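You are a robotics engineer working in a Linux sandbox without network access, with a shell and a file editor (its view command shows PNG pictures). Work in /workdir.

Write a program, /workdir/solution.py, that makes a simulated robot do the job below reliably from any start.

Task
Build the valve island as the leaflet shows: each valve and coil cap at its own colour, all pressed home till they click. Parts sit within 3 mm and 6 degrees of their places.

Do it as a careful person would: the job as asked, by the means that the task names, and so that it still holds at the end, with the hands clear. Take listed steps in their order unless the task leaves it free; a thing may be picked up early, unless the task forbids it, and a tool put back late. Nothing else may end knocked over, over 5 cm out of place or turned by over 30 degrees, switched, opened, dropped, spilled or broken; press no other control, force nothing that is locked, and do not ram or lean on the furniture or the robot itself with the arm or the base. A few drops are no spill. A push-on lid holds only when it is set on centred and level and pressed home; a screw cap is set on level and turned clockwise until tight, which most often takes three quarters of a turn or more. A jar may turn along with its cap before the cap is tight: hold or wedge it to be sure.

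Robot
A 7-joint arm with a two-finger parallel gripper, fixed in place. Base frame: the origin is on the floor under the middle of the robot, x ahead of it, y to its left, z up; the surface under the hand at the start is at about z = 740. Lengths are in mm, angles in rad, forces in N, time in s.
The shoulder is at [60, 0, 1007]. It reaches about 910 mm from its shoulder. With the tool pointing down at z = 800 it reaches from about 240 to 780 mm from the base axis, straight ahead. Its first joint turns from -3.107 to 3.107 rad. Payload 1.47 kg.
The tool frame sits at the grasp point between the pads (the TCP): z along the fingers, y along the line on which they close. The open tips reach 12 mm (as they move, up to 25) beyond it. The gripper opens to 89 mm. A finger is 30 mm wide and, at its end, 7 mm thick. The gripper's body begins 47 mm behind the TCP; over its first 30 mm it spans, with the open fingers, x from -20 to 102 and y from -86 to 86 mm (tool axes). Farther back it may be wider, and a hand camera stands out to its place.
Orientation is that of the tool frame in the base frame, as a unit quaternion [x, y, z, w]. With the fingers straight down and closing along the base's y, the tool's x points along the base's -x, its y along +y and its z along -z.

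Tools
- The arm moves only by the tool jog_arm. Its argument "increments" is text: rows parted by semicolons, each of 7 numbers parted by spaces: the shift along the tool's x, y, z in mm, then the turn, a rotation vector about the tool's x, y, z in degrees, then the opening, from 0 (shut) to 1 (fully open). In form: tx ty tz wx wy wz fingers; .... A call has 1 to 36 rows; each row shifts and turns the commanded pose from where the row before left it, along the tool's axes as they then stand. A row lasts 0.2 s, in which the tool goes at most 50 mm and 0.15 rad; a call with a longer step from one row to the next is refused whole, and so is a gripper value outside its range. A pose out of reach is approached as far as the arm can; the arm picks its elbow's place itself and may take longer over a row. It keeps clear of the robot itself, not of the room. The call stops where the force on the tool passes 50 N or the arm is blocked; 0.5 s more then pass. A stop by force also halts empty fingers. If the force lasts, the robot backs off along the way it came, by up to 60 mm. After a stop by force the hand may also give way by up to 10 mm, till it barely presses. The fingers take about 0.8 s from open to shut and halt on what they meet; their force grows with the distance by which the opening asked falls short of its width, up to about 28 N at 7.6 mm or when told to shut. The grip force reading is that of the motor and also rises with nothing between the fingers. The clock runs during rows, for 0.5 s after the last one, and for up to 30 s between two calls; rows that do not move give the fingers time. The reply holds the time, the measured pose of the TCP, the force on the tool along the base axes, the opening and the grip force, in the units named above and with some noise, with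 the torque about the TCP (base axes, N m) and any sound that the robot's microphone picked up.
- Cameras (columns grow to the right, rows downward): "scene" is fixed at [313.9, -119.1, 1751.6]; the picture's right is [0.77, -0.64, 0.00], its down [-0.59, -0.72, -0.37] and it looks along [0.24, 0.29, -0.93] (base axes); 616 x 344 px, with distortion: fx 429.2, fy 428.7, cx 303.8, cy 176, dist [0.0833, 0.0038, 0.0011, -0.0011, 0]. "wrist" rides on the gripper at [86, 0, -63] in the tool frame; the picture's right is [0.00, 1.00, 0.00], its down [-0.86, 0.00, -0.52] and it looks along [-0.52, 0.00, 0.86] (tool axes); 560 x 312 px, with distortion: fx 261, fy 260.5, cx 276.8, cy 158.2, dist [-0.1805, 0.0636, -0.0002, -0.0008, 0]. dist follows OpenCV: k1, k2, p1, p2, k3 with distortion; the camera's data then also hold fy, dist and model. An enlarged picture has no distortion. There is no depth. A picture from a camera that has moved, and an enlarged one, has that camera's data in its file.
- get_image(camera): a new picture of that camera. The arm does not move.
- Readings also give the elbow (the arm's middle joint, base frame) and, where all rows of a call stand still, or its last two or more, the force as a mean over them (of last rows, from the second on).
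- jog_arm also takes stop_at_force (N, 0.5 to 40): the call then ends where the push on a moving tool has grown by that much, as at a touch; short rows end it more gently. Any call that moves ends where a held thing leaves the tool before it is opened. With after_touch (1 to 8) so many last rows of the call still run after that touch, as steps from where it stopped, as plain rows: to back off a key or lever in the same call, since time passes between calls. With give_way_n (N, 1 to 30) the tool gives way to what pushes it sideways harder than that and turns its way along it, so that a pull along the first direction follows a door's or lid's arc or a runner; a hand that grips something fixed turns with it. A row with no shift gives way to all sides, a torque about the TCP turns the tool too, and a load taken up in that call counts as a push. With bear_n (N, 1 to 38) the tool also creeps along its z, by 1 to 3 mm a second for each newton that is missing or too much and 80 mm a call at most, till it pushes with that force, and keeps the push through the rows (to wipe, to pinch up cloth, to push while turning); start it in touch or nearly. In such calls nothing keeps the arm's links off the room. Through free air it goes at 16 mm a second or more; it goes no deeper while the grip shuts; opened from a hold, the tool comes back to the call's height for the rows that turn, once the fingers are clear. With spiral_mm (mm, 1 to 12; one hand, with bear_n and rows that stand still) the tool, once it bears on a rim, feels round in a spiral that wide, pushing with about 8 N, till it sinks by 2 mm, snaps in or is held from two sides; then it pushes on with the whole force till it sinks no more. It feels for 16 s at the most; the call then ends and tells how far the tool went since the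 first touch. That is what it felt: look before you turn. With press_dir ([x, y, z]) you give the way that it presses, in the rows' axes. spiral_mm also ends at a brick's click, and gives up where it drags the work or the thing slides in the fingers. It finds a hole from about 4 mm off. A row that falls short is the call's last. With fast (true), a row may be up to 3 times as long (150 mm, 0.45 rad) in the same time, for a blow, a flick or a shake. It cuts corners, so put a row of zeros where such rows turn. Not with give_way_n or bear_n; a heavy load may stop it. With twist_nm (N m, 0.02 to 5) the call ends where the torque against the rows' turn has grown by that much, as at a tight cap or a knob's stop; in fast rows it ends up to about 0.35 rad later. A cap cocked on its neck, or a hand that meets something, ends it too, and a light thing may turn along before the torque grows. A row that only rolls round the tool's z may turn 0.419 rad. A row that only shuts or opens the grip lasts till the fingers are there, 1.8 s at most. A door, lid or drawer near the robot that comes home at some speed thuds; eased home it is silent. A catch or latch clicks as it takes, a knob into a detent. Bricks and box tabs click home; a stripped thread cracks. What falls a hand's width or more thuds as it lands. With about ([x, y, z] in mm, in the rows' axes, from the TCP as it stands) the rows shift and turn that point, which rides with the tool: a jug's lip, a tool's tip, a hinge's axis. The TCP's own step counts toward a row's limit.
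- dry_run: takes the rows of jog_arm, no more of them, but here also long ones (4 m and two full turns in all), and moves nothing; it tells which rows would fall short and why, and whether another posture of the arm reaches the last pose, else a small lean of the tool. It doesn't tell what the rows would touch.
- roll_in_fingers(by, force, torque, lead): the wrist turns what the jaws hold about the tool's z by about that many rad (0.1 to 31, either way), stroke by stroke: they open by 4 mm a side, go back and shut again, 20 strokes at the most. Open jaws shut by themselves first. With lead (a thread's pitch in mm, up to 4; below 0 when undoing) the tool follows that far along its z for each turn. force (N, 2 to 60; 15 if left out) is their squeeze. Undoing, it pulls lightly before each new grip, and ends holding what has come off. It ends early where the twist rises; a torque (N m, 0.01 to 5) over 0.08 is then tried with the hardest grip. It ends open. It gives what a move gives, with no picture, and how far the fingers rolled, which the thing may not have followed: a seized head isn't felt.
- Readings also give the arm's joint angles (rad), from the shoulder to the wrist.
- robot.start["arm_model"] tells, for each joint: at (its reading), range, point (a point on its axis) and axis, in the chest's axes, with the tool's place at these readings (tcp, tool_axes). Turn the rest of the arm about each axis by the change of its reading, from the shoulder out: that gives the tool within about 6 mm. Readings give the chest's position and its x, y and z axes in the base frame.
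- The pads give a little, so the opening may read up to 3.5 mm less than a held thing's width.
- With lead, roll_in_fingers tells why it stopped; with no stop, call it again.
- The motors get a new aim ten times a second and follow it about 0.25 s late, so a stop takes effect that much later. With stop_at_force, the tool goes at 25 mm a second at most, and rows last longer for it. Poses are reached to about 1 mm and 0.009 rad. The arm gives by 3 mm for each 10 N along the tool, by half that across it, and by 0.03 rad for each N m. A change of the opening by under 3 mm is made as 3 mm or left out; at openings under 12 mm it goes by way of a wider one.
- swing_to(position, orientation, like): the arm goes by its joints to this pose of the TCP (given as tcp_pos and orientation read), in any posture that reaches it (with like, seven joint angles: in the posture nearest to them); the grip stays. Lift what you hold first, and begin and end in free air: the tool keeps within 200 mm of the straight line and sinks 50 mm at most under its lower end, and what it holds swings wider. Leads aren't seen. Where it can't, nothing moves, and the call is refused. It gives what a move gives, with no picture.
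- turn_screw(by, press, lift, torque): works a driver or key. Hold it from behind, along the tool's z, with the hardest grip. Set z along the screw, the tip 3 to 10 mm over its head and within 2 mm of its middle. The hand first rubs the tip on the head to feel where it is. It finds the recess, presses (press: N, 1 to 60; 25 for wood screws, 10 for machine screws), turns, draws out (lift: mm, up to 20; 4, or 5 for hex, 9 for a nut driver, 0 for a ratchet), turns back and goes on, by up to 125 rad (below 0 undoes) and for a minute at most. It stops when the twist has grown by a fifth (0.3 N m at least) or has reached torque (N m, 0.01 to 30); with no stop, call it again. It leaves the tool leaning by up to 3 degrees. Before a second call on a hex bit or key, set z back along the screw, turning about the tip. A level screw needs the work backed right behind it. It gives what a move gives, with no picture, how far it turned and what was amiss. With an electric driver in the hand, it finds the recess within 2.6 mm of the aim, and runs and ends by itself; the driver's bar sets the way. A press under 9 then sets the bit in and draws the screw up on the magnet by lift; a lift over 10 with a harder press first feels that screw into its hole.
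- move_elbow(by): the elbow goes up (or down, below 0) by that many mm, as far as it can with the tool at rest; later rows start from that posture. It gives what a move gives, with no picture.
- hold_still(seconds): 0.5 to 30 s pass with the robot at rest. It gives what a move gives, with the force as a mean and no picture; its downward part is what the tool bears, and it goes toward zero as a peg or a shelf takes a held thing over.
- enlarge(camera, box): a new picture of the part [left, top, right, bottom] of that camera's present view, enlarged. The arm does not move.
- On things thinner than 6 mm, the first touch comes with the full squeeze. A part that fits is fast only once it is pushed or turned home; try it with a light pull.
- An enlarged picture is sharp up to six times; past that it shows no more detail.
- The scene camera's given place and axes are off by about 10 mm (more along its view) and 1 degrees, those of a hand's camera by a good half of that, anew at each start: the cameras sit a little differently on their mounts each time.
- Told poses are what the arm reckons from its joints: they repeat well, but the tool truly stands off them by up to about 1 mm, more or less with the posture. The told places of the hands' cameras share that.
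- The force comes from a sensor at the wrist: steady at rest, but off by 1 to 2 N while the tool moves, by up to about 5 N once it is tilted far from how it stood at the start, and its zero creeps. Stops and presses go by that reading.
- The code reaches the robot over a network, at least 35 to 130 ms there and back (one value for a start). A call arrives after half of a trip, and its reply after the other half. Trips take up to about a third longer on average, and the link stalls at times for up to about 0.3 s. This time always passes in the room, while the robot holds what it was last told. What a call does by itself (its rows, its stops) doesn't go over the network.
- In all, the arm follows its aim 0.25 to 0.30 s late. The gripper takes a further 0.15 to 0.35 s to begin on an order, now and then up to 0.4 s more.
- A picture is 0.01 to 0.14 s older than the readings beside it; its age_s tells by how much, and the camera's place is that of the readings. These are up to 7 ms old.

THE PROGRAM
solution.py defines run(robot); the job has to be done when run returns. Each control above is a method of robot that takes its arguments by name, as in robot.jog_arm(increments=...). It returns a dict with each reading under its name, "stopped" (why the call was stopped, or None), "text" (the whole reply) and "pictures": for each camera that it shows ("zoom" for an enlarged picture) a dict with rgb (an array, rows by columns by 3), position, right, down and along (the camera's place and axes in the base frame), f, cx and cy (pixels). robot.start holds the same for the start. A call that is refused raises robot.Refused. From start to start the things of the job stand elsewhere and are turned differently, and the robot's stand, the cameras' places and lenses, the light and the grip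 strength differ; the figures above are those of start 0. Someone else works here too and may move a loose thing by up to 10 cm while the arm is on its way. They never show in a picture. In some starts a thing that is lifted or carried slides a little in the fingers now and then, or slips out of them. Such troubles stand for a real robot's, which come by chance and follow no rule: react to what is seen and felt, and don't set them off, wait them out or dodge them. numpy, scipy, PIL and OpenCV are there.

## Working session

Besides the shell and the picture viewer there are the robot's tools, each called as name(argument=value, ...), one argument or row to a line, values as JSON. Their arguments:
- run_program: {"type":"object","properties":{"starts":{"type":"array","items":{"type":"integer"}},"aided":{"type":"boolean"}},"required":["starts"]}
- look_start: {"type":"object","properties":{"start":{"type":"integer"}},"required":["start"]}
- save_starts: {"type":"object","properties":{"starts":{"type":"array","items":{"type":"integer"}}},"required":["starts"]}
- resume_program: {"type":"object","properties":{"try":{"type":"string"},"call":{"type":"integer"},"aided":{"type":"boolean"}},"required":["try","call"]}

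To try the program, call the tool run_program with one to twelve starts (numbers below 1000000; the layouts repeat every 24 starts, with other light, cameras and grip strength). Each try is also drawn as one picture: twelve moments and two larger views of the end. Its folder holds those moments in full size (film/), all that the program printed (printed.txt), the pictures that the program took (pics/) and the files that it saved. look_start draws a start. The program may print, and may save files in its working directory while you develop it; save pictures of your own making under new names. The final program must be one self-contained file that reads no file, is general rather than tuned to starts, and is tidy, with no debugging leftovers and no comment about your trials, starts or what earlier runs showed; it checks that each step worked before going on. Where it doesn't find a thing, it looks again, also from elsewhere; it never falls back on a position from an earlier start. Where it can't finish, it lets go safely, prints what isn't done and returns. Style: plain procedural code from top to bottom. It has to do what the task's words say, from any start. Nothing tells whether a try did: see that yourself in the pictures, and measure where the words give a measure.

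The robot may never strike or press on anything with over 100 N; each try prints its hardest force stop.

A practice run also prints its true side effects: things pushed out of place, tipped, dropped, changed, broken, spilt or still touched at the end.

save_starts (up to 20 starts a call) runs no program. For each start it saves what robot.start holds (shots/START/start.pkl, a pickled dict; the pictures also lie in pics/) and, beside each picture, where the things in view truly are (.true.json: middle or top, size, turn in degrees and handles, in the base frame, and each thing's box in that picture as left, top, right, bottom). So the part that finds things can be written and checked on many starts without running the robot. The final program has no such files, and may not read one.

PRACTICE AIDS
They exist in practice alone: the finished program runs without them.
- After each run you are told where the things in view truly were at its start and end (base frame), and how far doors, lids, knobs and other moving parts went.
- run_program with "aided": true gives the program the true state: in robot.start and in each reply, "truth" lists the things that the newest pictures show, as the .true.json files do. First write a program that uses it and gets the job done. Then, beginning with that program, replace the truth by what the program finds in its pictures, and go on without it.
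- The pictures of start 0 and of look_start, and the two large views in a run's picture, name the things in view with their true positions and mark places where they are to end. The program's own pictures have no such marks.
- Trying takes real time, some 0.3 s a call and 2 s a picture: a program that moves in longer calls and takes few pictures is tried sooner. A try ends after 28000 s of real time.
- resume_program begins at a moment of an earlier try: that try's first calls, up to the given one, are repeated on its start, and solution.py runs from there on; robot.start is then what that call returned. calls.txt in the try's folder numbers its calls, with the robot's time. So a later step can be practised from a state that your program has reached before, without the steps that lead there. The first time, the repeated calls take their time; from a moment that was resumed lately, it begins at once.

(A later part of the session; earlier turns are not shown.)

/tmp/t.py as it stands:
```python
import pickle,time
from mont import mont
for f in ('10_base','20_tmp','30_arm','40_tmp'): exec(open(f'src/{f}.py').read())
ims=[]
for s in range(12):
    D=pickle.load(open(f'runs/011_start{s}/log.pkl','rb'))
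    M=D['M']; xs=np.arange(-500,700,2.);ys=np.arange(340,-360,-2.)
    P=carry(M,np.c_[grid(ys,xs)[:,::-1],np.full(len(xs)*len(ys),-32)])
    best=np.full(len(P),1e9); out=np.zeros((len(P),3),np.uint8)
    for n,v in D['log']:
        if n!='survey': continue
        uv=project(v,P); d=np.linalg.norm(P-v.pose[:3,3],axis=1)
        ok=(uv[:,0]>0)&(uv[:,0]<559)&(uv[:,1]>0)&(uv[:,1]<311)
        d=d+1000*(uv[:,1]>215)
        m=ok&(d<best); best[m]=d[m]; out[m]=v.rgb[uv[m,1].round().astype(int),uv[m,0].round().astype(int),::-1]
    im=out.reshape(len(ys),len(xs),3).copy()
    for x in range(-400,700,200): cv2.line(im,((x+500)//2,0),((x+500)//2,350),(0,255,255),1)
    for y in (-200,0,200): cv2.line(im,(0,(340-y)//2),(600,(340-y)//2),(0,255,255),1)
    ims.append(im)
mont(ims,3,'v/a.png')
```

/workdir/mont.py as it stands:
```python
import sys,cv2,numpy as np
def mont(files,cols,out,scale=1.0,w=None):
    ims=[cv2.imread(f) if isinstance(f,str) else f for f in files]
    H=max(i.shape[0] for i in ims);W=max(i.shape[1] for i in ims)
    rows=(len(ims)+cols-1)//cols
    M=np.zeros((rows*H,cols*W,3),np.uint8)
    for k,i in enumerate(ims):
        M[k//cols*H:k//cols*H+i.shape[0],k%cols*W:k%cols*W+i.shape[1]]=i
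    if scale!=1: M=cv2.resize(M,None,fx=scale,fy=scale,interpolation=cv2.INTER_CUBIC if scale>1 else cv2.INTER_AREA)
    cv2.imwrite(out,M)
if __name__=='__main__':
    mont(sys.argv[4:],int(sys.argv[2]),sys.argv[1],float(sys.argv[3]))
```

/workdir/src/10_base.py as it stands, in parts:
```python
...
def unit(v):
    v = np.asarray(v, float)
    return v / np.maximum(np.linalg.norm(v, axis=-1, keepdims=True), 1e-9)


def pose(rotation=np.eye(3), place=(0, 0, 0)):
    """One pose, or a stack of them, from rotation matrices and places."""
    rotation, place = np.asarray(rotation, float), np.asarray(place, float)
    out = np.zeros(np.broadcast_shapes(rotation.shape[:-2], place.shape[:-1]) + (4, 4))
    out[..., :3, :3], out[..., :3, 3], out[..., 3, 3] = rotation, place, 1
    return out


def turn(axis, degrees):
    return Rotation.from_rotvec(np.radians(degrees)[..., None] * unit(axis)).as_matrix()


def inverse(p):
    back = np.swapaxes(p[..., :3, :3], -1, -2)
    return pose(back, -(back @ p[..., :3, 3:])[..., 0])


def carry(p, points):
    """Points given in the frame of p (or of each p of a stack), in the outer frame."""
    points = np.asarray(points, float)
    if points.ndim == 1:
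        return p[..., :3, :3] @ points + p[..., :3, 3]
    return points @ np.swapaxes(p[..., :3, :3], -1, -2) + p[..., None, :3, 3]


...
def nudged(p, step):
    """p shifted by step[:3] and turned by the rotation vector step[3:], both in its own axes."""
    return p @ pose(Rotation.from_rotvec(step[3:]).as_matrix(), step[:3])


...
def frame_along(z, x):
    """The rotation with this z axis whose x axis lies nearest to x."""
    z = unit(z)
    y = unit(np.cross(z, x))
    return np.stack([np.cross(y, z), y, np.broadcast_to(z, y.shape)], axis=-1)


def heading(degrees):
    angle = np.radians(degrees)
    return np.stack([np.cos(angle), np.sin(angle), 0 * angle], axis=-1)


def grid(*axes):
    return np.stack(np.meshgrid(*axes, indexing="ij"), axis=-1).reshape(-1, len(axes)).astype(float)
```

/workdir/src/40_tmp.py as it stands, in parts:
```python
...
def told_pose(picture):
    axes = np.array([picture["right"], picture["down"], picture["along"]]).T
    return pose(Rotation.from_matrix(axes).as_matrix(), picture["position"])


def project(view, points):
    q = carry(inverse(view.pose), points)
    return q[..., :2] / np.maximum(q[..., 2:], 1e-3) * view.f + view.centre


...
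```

View /workdir/v/a.png

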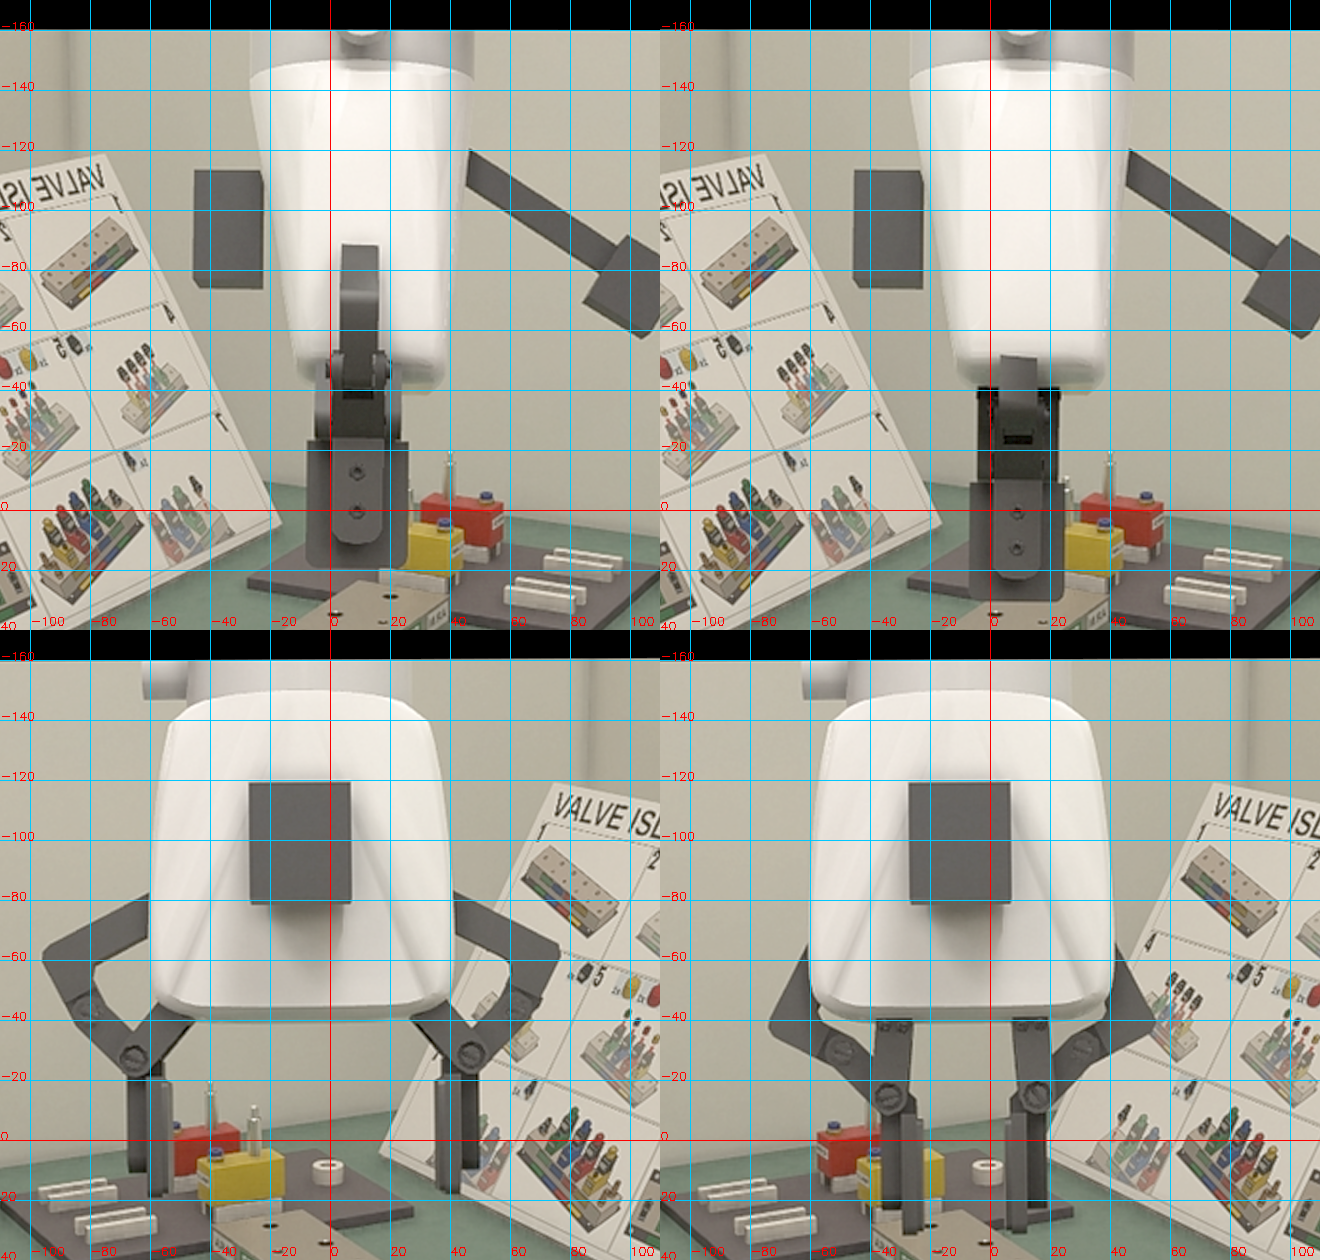

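```bash
cd /workdir; cp /tmp/t.py t.py; python3 t.py
```

```text
(no output)
```

View /workdir/v/a.png

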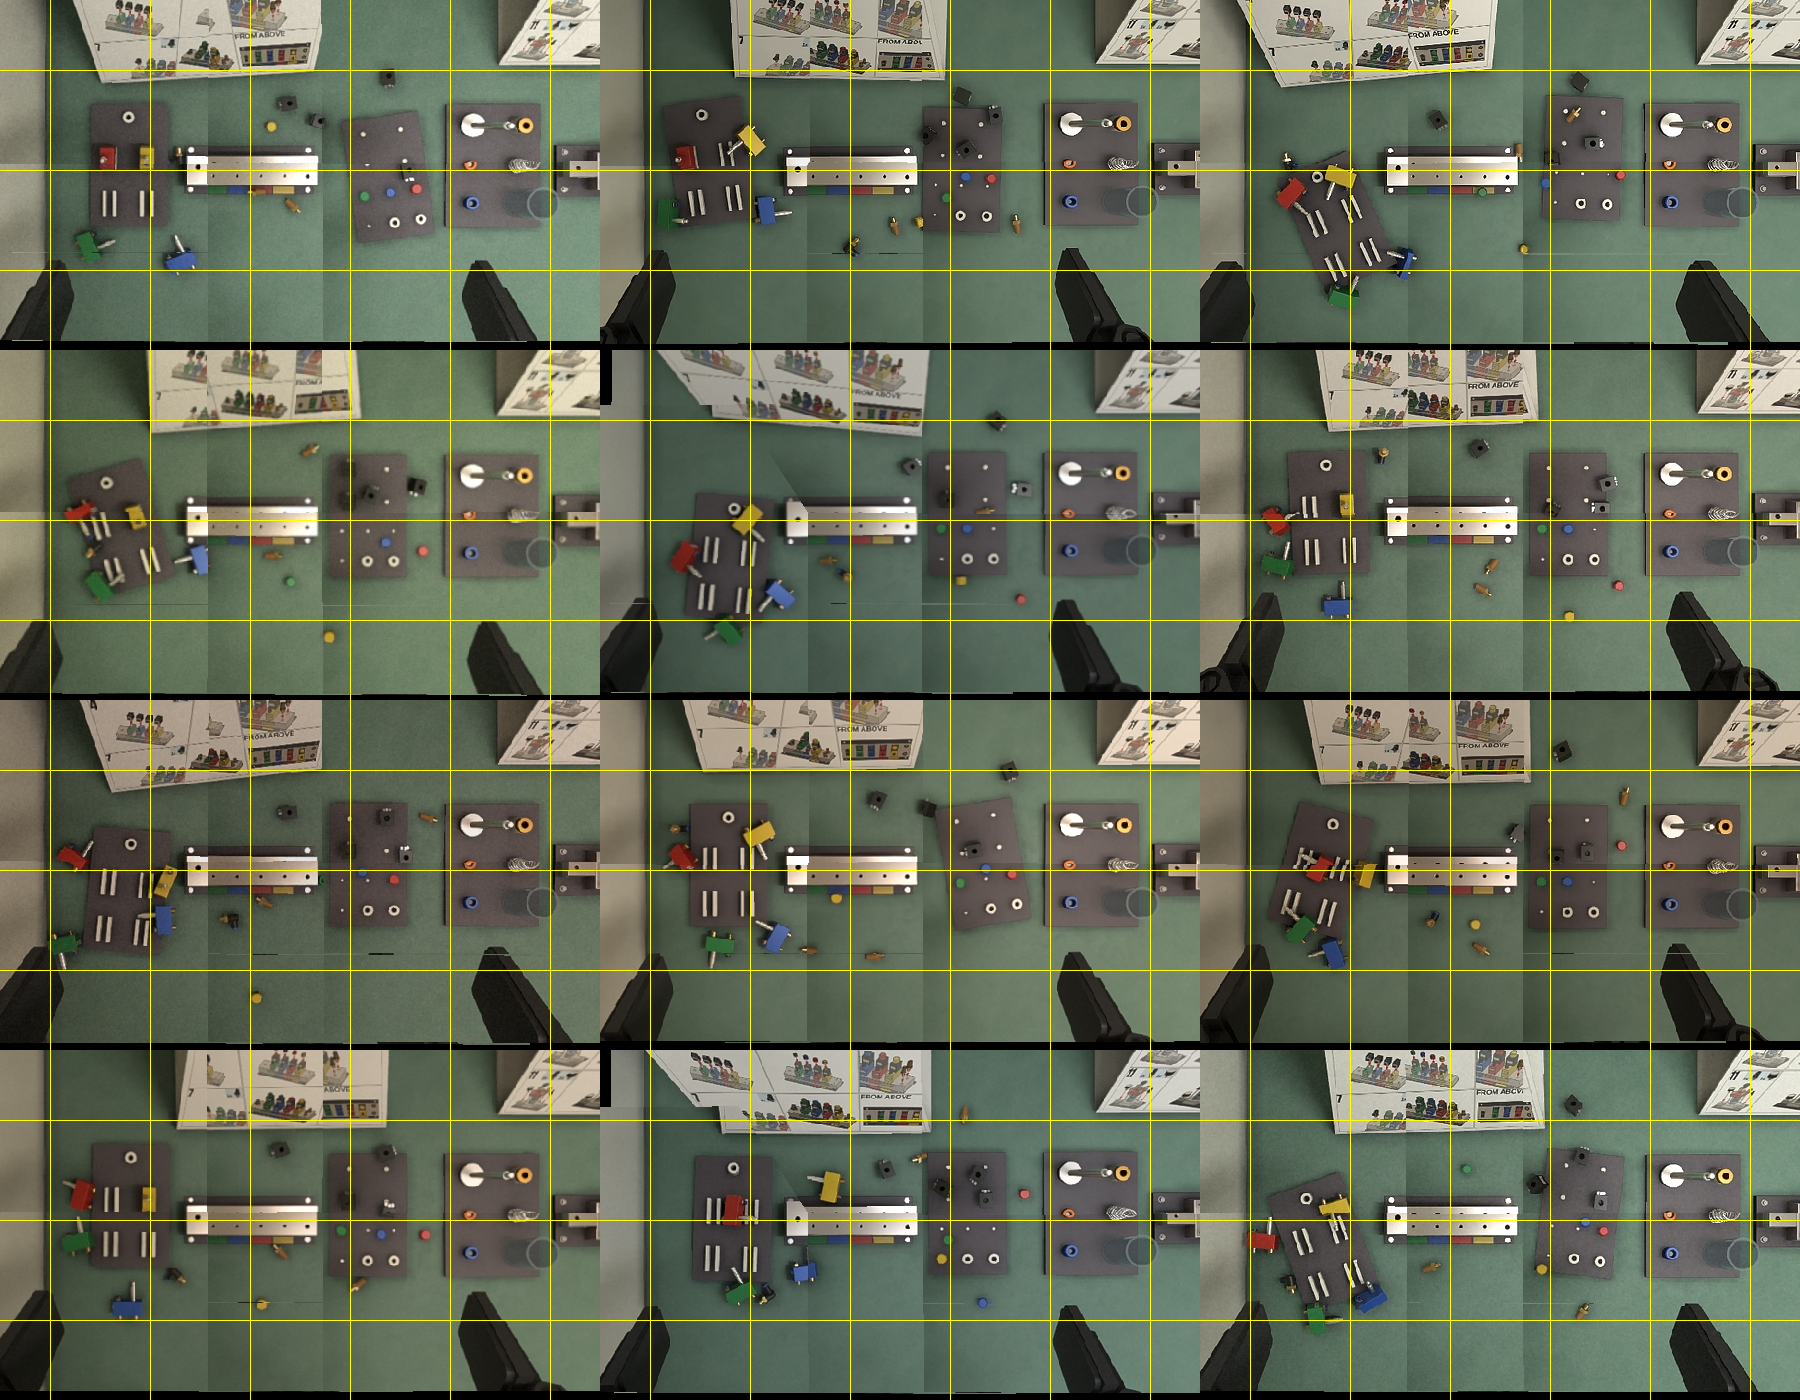

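```bash
cd /workdir; cat > src/15_solids.py <<'E'


# ---------------------------------------------------------------- shapes, as unions of convex solids

def solid(corners, material):
    hull = ConvexHull(corners)
    return Bag(corners=hull.points[hull.vertices], hull=hull, material=material,
               planes=np.unique(hull.equations.round(5), axis=0))


def block(material, xs, ys, zs):
    return solid(grid(xs, ys, zs), material)


def lathe(material, profile, place=(0, 0, 0), axis=Z, sides=20):
    """A round (or, with six sides, hexagonal) solid from (height, diameter) pairs along an axis."""
    rim = heading(np.arange(sides) * 360 / sides + 90) / 2 * (1.008 if sides > 6 else 1)
    corners = np.concatenate([rim * diameter + Z * height for height, diameter in profile])
    return solid(carry(pose(frame_along(axis, X), place), corners), material)


def depth_inside(body, points):
    return -(points @ body.planes[:, :3].T + body.planes[:, 3]).max(-1)


def shape(solids, spacing):
    """Solids with points spread over their edges and their faces, about spacing apart."""
    edges, faces = [], []
    for index, body in enumerate(solids):
        hull, normals = body.hull, body.hull.equations[:, :3]
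        for f, (triangle, neighbours) in enumerate(zip(hull.simplices, hull.neighbors)):
            for k, g in enumerate(neighbours):
                if g > f and normals[f] @ normals[g] < 0.9999:
                    a, b = hull.points[np.delete(triangle, k)]
                    length = np.linalg.norm(b - a)
                    count = int(np.ceil(length / spacing))
                    edges += [[*(a + (b - a) * (i + 0.5) / count), *unit(b - a), *normals[f], *normals[g],
                               length / count, index] for i in range(count)]
        a, b, c = hull.points[hull.simplices].transpose(1, 0, 2)
        areas = np.cumsum(np.linalg.norm(np.cross(b - a, c - a), axis=1) / 2)
        count = int(np.ceil(areas[-1] / (2 * spacing) ** 2)) + 8
        order = np.arange(count) + 0.5
        f = np.searchsorted(areas, order / count * areas[-1])
        s, t = np.sqrt(order * 0.7548777 % 1)[:, None], (order * 0.5698403 % 1)[:, None]
        points = a[f] + s * (b[f] - a[f] + t * (c[f] - b[f]))
        faces += list(np.c_[points, normals[f], np.full(count, areas[-1] / count), np.full(count, index)])

    def exposed(rows, outward):
        probes = rows[:, :3] + 0.02 * outward
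        return rows[np.max([depth_inside(body, probes) for body in solids], axis=0) < 0]

    edges, faces = np.array(edges), np.array(faces)
    edges, faces = exposed(edges, edges[:, 6:9] + edges[:, 9:12]), exposed(faces, faces[:, 3:6])
    corners = np.concatenate([body.corners for body in solids])
    return Bag(solids=solids, corners=corners, middle=(corners.min(0) + corners.max(0)) / 2,
               radius=np.linalg.norm(corners - (corners.min(0) + corners.max(0)) / 2, axis=1).max(),
               edges=Bag(at=edges[:, :3], along=edges[:, 3:6], sides=edges[:, 6:12].reshape(-1, 2, 3),
                         length=edges[:, 12], solid=edges[:, 13].astype(int)),
               faces=Bag(at=faces[:, :3], normal=faces[:, 3:6], area=faces[:, 6], solid=faces[:, 7].astype(int)))


def ray_span(body, origins, directions):
    """Where rays enter and leave a solid, in multiples of their directions (enter > leave: they miss)."""
    height = origins @ body.planes[:, :3].T + body.planes[:, 3]
    rate = directions @ body.planes[:, :3].T + 1e-9
    t = -height / rate
    return np.where(rate < 0, t, -np.inf).max(-1), np.where(rate > 0, t, np.inf).min(-1)


def hidden(solids, points, eye):
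    """Which of the points are hidden from the eye by one of the solids."""
    toward = unit(eye - points)
    out = np.zeros(len(points), bool)
    for body in solids:
        enter, leave = ray_span(body, points, toward)
        out |= leave > np.maximum(enter, 0) + 0.04
    return out
E
cat > meas.py <<'E'
import pickle
from mont import mont
for f in ('10_base','15_solids','20_tmp','30_arm','40_tmp'): exec(open(f'src/{f}.py').read())
D=pickle.load(open('runs/011_start0/log.pkl','rb'))
L=pickle.load(open('runs/007_start0/look0.pkl','rb'))
V={}
for o in L:
    z=o['z']; V.setdefault(o['name'],[]).append(Bag(pose=told_pose(z)@D['err'],f=z['f'],centre=np.array([z['cx'],z['cy']]),rgb=z['rgb']))
def rect(v,P,xs,ys,s=10,g=5):
    u,w=np.meshgrid(np.arange(xs[0],xs[1],1/s),np.arange(ys[1],ys[0],-1/s))
    uv=project(v,carry(P,np.c_[u.ravel(),w.ravel(),0*u.ravel()])).astype(np.float32).reshape(*u.shape,2)
    im=cv2.remap(v.rgb[:,:,::-1].copy(),uv[...,0],uv[...,1],cv2.INTER_CUBIC); im=(255*(im/255.)**0.7).astype(np.uint8)
    o=im.copy()
    for a in range(int(np.ceil(xs[0]/g))*g,xs[1],g):
        cv2.line(o,(int((a-xs[0])*s),0),(int((a-xs[0])*s),9999),(0,255,255),1); cv2.putText(im,str(a),(int((a-xs[0])*s),12),0,.4,(0,0,255))
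    for a in range(int(np.ceil(ys[0]/g))*g,ys[1],g):
        cv2.line(o,(0,int((ys[1]-a)*s)),(9999,int((ys[1]-a)*s)),(0,255,255),1); cv2.putText(im,str(a),(0,int((ys[1]-a)*s)),0,.4,(0,0,255))
    return cv2.addWeighted(im,.7,o,.3,0)
if __name__=='__main__':
    ims=[rect(V['blue'][4],pose(turn(Z,23-90),[410,277,752]),(-35,35),(-38,38),9),
     rect(V['elbow'][0],pose(turn(Z,90),[604,281,748.5]),(-25,25),(-25,25),13),
     rect(V['sil'][2],pose(turn(Z,136-90),[504,47,747]),(-25,25),(-25,25),13),
     rect(V['coil'][0],pose(turn(Z,163),[674,-2,766]),(-25,25),(-25,25),13),
     rect(V['cap'][0],pose(turn(Z,0),[664,91,754]),(-25,25),(-25,25),13),
     rect(V['man'][1],D['M'],(55,135),(-50,50),6.5)]
    mont(ims,3,'v/a.png')
E
python3 meas.py
```

```text
(no output)
```

View /workdir/v/a.png

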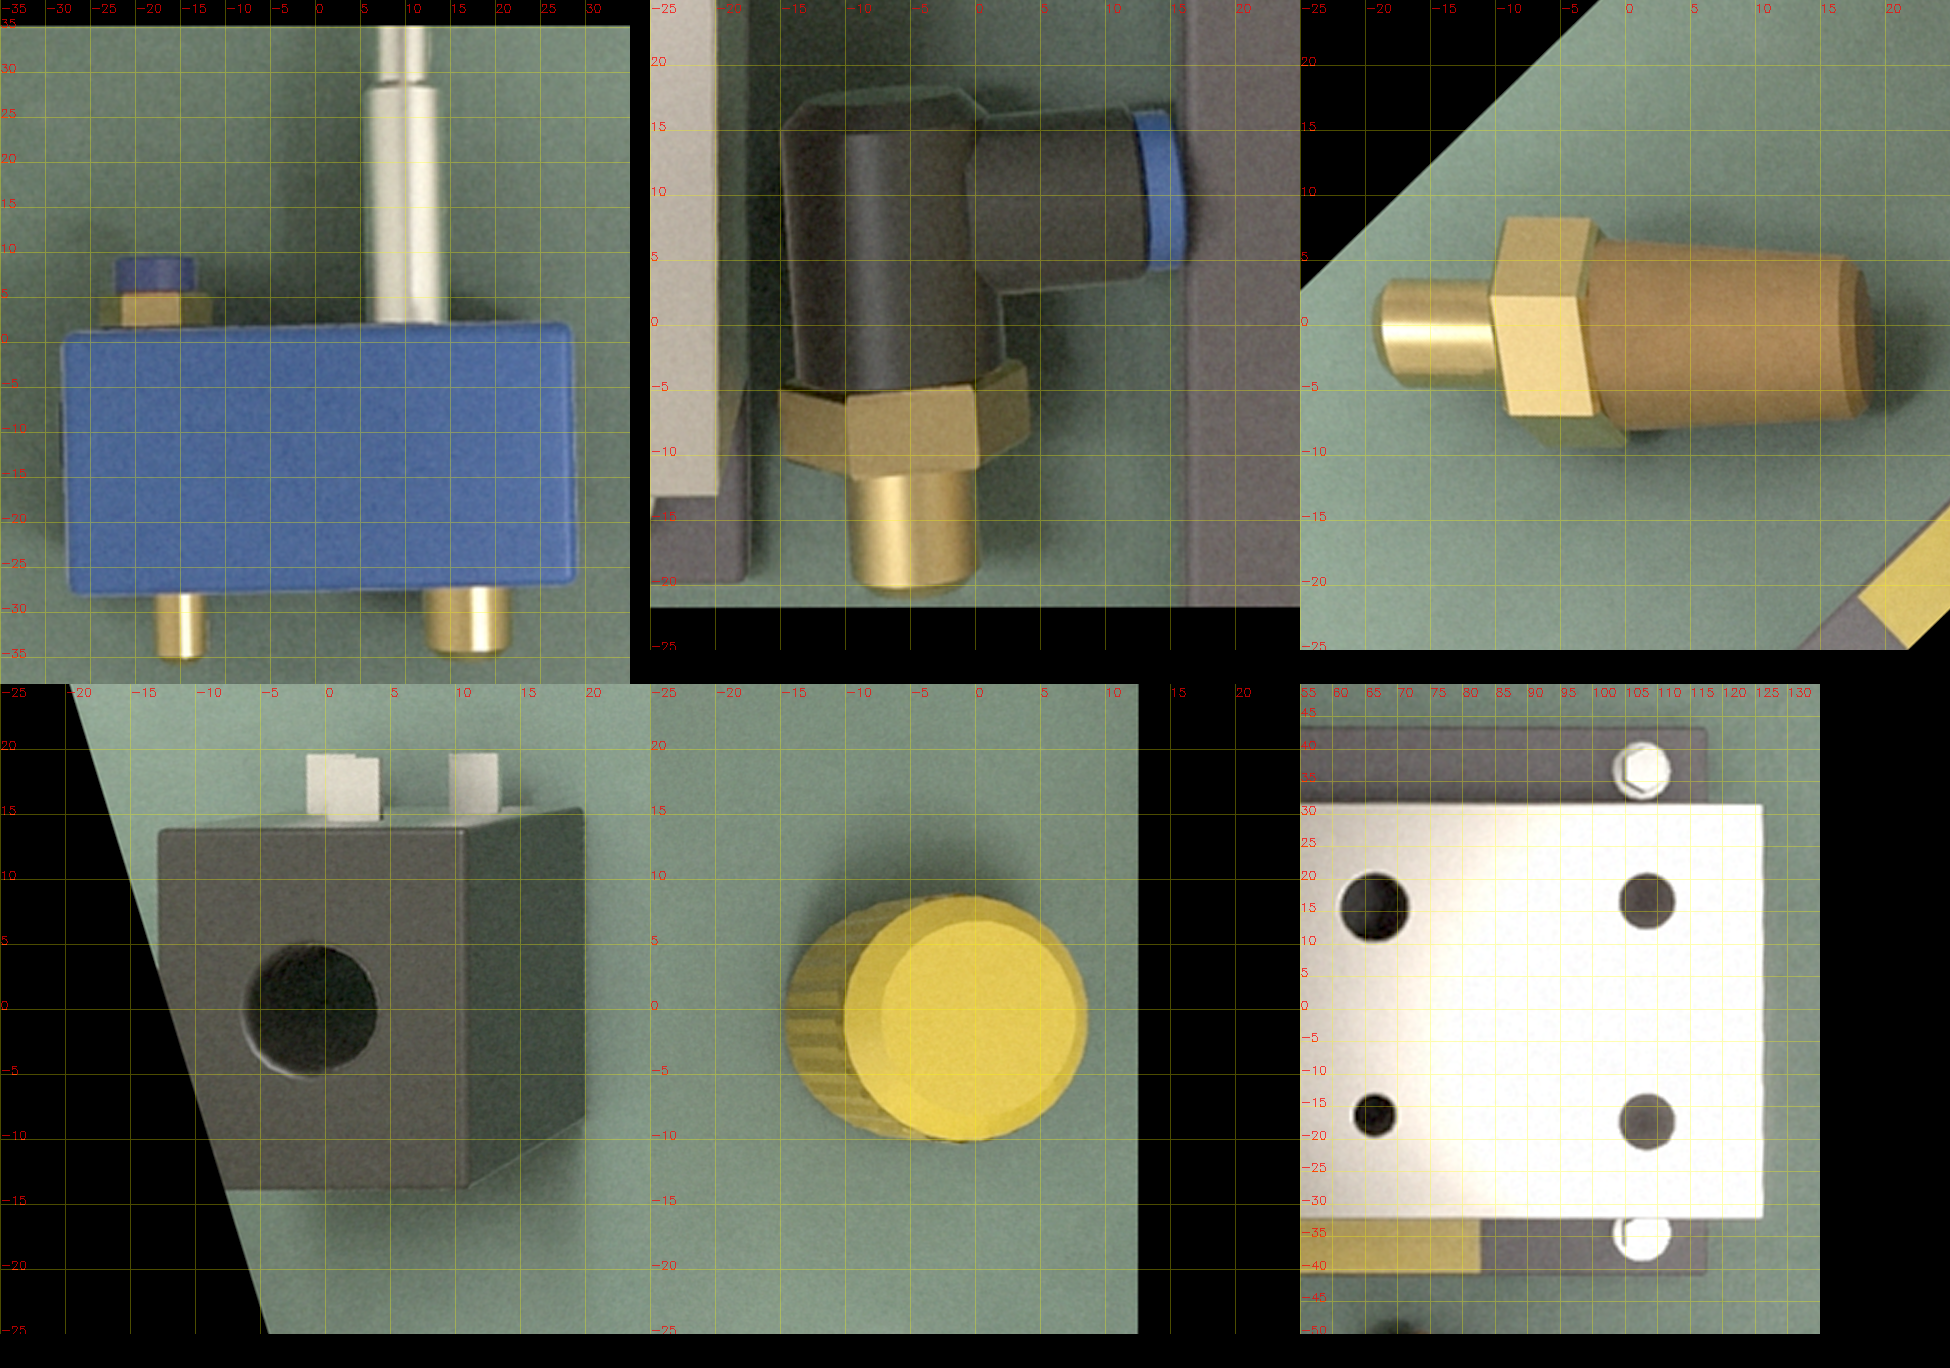

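```bash
cd /workdir; cat > fit0.py <<'E'
def prepare(view):
    log = np.log(view.rgb.astype(np.float32) + 10)
    light = log.mean(2, keepdims=True)
    image = cv2.GaussianBlur(light + 1.5 * (log - light), (0, 0), 1.0)
    gx, gy = cv2.Sobel(image, -1, 1, 0, scale=1 / 8), cv2.Sobel(image, -1, 0, 1, scale=1 / 8)
    lin = cv2.GaussianBlur(view.rgb.astype(np.float32)/100, (0, 0), 1.0)
    gx, gy = cv2.Sobel(lin, -1, 1, 0, scale=1 / 8), cv2.Sobel(lin, -1, 0, 1, scale=1 / 8)
    view.tensor = np.dstack([(gx * gx - gy * gy).mean(2), (2 * gx * gy).mean(2)])
    return view

def sample(image, pixels):
    pixels = np.asarray(pixels, np.float32)
    return cv2.remap(image, pixels.reshape(len(pixels), -1, 2), None, cv2.INTER_LINEAR).reshape(pixels.shape[:-1] + image.shape[2:])

def seen_edges(model, placed, view):
    e = model.edges
    eye = carry(inverse(placed), view.pose[:3, 3])
    facing = np.einsum("nk,nsk->ns", eye - e.at, e.sides) > 0
    outline = facing[:, 0] != facing[:, 1]
    k = np.flatnonzero(outline | facing.all(1) & ((e.sides[:, 0] * e.sides[:, 1]).sum(1) < 0.85))
    k = k[~hidden(model.solids, e.at[k], eye)]
    return k, outline[k]

def matches(model, placed, view, reach):
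    k, outline = seen_edges(model, placed, view)
    e = model.edges
    uv = project(view, carry(placed, e.at[k]))
    t = project(view, carry(placed, e.at[k] + e.along[k])) - uv
    w = np.linalg.norm(t, axis=1) * e.length[k]
    n = unit(t[:, ::-1] * [1, -1])
    s = np.arange(-reach, reach + 1)
    J = sample(view.tensor, uv[:, None] + s[:, None] * n[:, None])
    g = np.sqrt(np.maximum(0, J[..., 0] * (n[:, :1] ** 2 - n[:, 1:] ** 2) + J[..., 1] * 2 * n[:, :1] * n[:, 1:]))
    peak = (g[:, 1:-1] >= g[:, :-2]) & (g[:, 1:-1] > g[:, 2:])
    q = peak * (g / (g + 0.03) * np.exp(-2 * (s / reach) ** 2))[:, 1:-1]
    i = q.argmax(1) + 1; r = np.arange(len(k))
    a, b, c = g[r, i - 1], g[r, i], g[r, i + 1]
    off = s[i] + np.clip(0.5 * (c - a) / np.maximum(2 * b - a - c, 1e-6), -.5, .5)
    return k, uv, n, off, q.max(1) * w

def refine(model, placed, views, reaches=(14, 10, 8, 6, 4, 3, 3)):
    for reach in reaches:
        H = np.diag([1e-3] * 3 + [1.] * 3); b = np.zeros(6)
        for v in views:
            k, uv, n, off, w = matches(model, placed, v, reach)
            P = model.edges.at[k]
            J = np.stack([((project(v, carry(nudged(placed, d), P)) - uv) * n).sum(1) / 1e-4 for d in np.eye(6) * 1e-4], 1)
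            w = w / (1 + (off / (reach / 3)) ** 2)
            H += J.T @ (J * w[:, None]); b += J.T @ (w * off)
        placed = nudged(placed, np.linalg.solve(H, b))
    return placed

def draw(model, placed, v, half=None, scale=2, im=None):
    k, _ = seen_edges(model, placed, v)
    if im is None: im = cv2.resize(v.rgb[:, :, ::-1], None, fx=scale, fy=scale, interpolation=cv2.INTER_CUBIC)
    e = model.edges
    a, b = [(project(v, carry(placed, e.at[k] + s * e.along[k] * e.length[k, None])) + .5) * scale - .5 for s in (-.25, .25)]
    for p, q in zip(a, b): cv2.line(im, tuple((p * 16).astype(int).tolist()), tuple((q * 16).astype(int).tolist()), (255, 0, 255), 1, cv2.LINE_AA, 4)
    if half:
        c = (project(v, carry(placed, model.middle)) * scale).astype(int)
        im = cv2.getRectSubPix(im, (2 * half, 2 * half), (float(c[0]), float(c[1])))
    return im

def measure(make, params, free, sets, rounds=5):
    """sets: list of [pose, views]"""
    for it in range(rounds):
        model = make(**params)
        rows = []
        d = {}
        for name in free:
            m2 = make(**{**params, name: params[name] + 1e-3})
            if m2.edges.at.shape != model.edges.at.shape or np.abs(m2.edges.at - model.edges.at).max() > 0.01:
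                from scipy.spatial import cKDTree
                dist, j = cKDTree(m2.edges.at).query(model.edges.at)
                d[name] = (m2.edges.at[j] - model.edges.at) * (dist < 0.01)[:, None] / 1e-3
            else: d[name] = (m2.edges.at - model.edges.at) / 1e-3
        nv = sum(len(s[1]) for s in sets)
        N = len(free) + 6 * len(sets) + 2 * nv
        H = np.eye(N) * 1.0; b = np.zeros(N); iv = 0
        for i, s in enumerate(sets):
            for v in s[1]:
                reach = 6 if it < 2 else 3
                k, uv, n, off, w = matches(model, s[0], v, reach)
                P = model.edges.at[k]; J = np.zeros((len(k), N))
                for j, name in enumerate(free): J[:, j] = ((project(v, carry(s[0], P + d[name][k] * 1e-3)) - uv) * n).sum(1) / 1e-3
                for j, dd in enumerate(np.eye(6) * 1e-4): J[:, len(free) + 6 * i + j] = ((project(v, carry(nudged(s[0], dd), P)) - uv) * n).sum(1) / 1e-4
                o = len(free) + 6 * len(sets) + 2 * iv; J[:, o:o + 2] = n; iv += 1
                w = w / (1 + (off / (reach / 3)) ** 2)
                H += J.T @ (J * w[:, None]); b += J.T @ (w * off)
        x = np.linalg.solve(H, b); iv = 0
        for j, name in enumerate(free): params[name] += x[j]
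        for i, s in enumerate(sets):
            s[0] = nudged(s[0], x[len(free) + 6 * i:][:6])
            for v in s[1]:
                o = len(free) + 6 * len(sets) + 2 * iv; v.centre = v.centre + x[o:o + 2]; iv += 1
    print({k: round(float(v), 2) for k, v in params.items()})
    return make(**params)
E
cat > t.py <<'E'
from meas import *
exec(open('fit0.py').read())
for k in V:
    for v in V[k]: prepare(v)
def valve(w=23.6,l=53.6,h=28,z0=0.2,pl=9,d1=5.6,d2=9.5,ys=10,ds=8,hs=54.5,dt=5.6,ht=63,yf=-17,df=12.5,hf=32,db=9,hb=36,c=1):
    return shape([block('body',(-w/2,w/2),(-l/2,l/2),(z0,h)),lathe('brass',[(-pl,d1-2*c),(-pl+c,d1),(1,d1)],(0,-16,0)),lathe('brass',[(-pl,d2-2*c),(-pl+c,d2),(1,d2)],(0,16,0)),
      lathe('steel',[(26,ds),(hs,ds),(hs+.7,ds-1.4)],(0,ys,0)),lathe('steel',[(hs,dt),(ht-.8,dt),(ht,dt-1.6)],(0,ys,0)),lathe('brass',[(26,df),(hf,df)],(0,yf,0),sides=6),lathe('navy',[(26,db),(hb,db)],(0,yf,0))],1.0)
import inspect
def defaults(f): return {k:float(v.default)+0.013 for k,v in inspect.signature(f).parameters.items()}
P=defaults(valve); m=valve(**P)
Rb=np.c_[np.cross(heading(113+180),heading(23)),heading(113+180),heading(23)]
sets=[[refine(m,pose(Rb,np.array([410,277,752])-Rb@[0,0,27]),V['blue']),V['blue']],[refine(m,pose(turn(Z,-90),[599,409,760]),V['red']),V['red']]]
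m=measure(valve,P,list(P),sets)
for s in sets: print(s[0][:3].round(2).tolist())
ims=[draw(m,s[0],v,300) for s in sets for v in s[1][:3]]
def sil(pl=9,dp=8,c=1,dh=17.3,hh=7,d1=14.5,d2=12.5,h=26,ht=27,d3=10.5):
    return shape([lathe('brass',[(-pl,dp-2*c),(-pl+c,dp),(1,dp)]),lathe('brass',[(0,dh),(hh,dh)],sides=6),lathe('bronze',[(6,d1),(h,d2),(ht,d3)])],1.0)
P=defaults(sil); m=sil(**P); R=frame_along(heading(46)-Z*.07,Z)
sets=[[refine(m,pose(R,np.array([504,47,747.5])-R@[0,0,9]),V['sil']),V['sil']]]
m=measure(sil,P,list(P),sets); ims+=[draw(m,s[0],v,300) for s in sets for v in s[1]]; print(sets[0][0][:3].round(2).tolist())
def elb(pl=9,dp=10,c=1,dh=19.5,hh=6,db=16,h=26,ht=28,d3=12,zo=20,do=13.5,lo=20.5,dr=12,lr=23):
    return shape([lathe('brass',[(-pl,dp-2*c),(-pl+c,dp),(1,dp)]),lathe('brass',[(0,dh),(hh,dh)],sides=6),lathe('black',[(5,db),(h,db),(ht,d3)]),lathe('black',[(0,do),(lo,do)],(0,0,zo),-Y),lathe('blue',[(10,dr),(lr,dr)],(0,0,zo),-Y)],1.0)
P=defaults(elb); m=elb(**P); R=frame_along(heading(183),-Z if 0 else Z); 
if (R@-Y)[1]<0: R=R@turn(Z,180)
sets=[[refine(m,pose(R,np.array([615,275.5,748.5])),V['elbow'][:1]+V['elbow'][3:]),V['elbow'][:1]+V['elbow'][3:]]]
m=measure(elb,P,list(P),sets); ims+=[draw(m,s[0],v,300) for s in sets for v in s[1]]; print(sets[0][0][:3].round(2).tolist())
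mont(ims,4,'v/a.png',0.8)
E
python3 t.py
```

```text
{'w': 23.68, 'l': 53.41, 'h': 27.8, 'z0': 0.47, 'pl': 8.86, 'd1': 5.09, 'd2': 9.29, 'ys': 10.1, 'ds': 8.41, 'hs': 54.21, 'dt': 6.27, 'ht': 63.07, 'yf': -17.86, 'df': 12.74, 'hf': 31.91, 'db': 9.06, 'hb': 36.06, 'c': 1.03}
[[0.0, 0.41, 0.91, 386.45], [0.0, -0.91, 0.41, 265.29], [1.0, 0.0, -0.0, 751.4]]
[[0.01, 1.0, -0.01, 599.61], [-1.0, 0.01, -0.01, 410.96], [-0.01, 0.01, 1.0, 759.79]]
{'pl': 9.24, 'dp': 7.62, 'c': 1.06, 'dh': 17.73, 'hh': 7.16, 'd1': 14.87, 'd2': 11.76, 'h': 25.83, 'ht': 26.74, 'd3': 8.65}
[[-0.07, 0.7, 0.71, 498.22], [0.19, -0.69, 0.7, 40.36], [0.98, 0.18, -0.08, 748.89]]
{'pl': 10.02, 'dp': 9.99, 'c': 1.05, 'dh': 19.58, 'hh': 5.59, 'db': 15.91, 'h': 25.52, 'ht': 27.48, 'd3': 13.39, 'zo': 18.83, 'do': 13.21, 'lo': 20.42, 'dr': 12.14, 'lr': 23.05}
[[0.08, 0.08, -0.99, 614.77], [0.11, -0.99, -0.07, 276.56], [-0.99, -0.11, -0.09, 746.82]]
```

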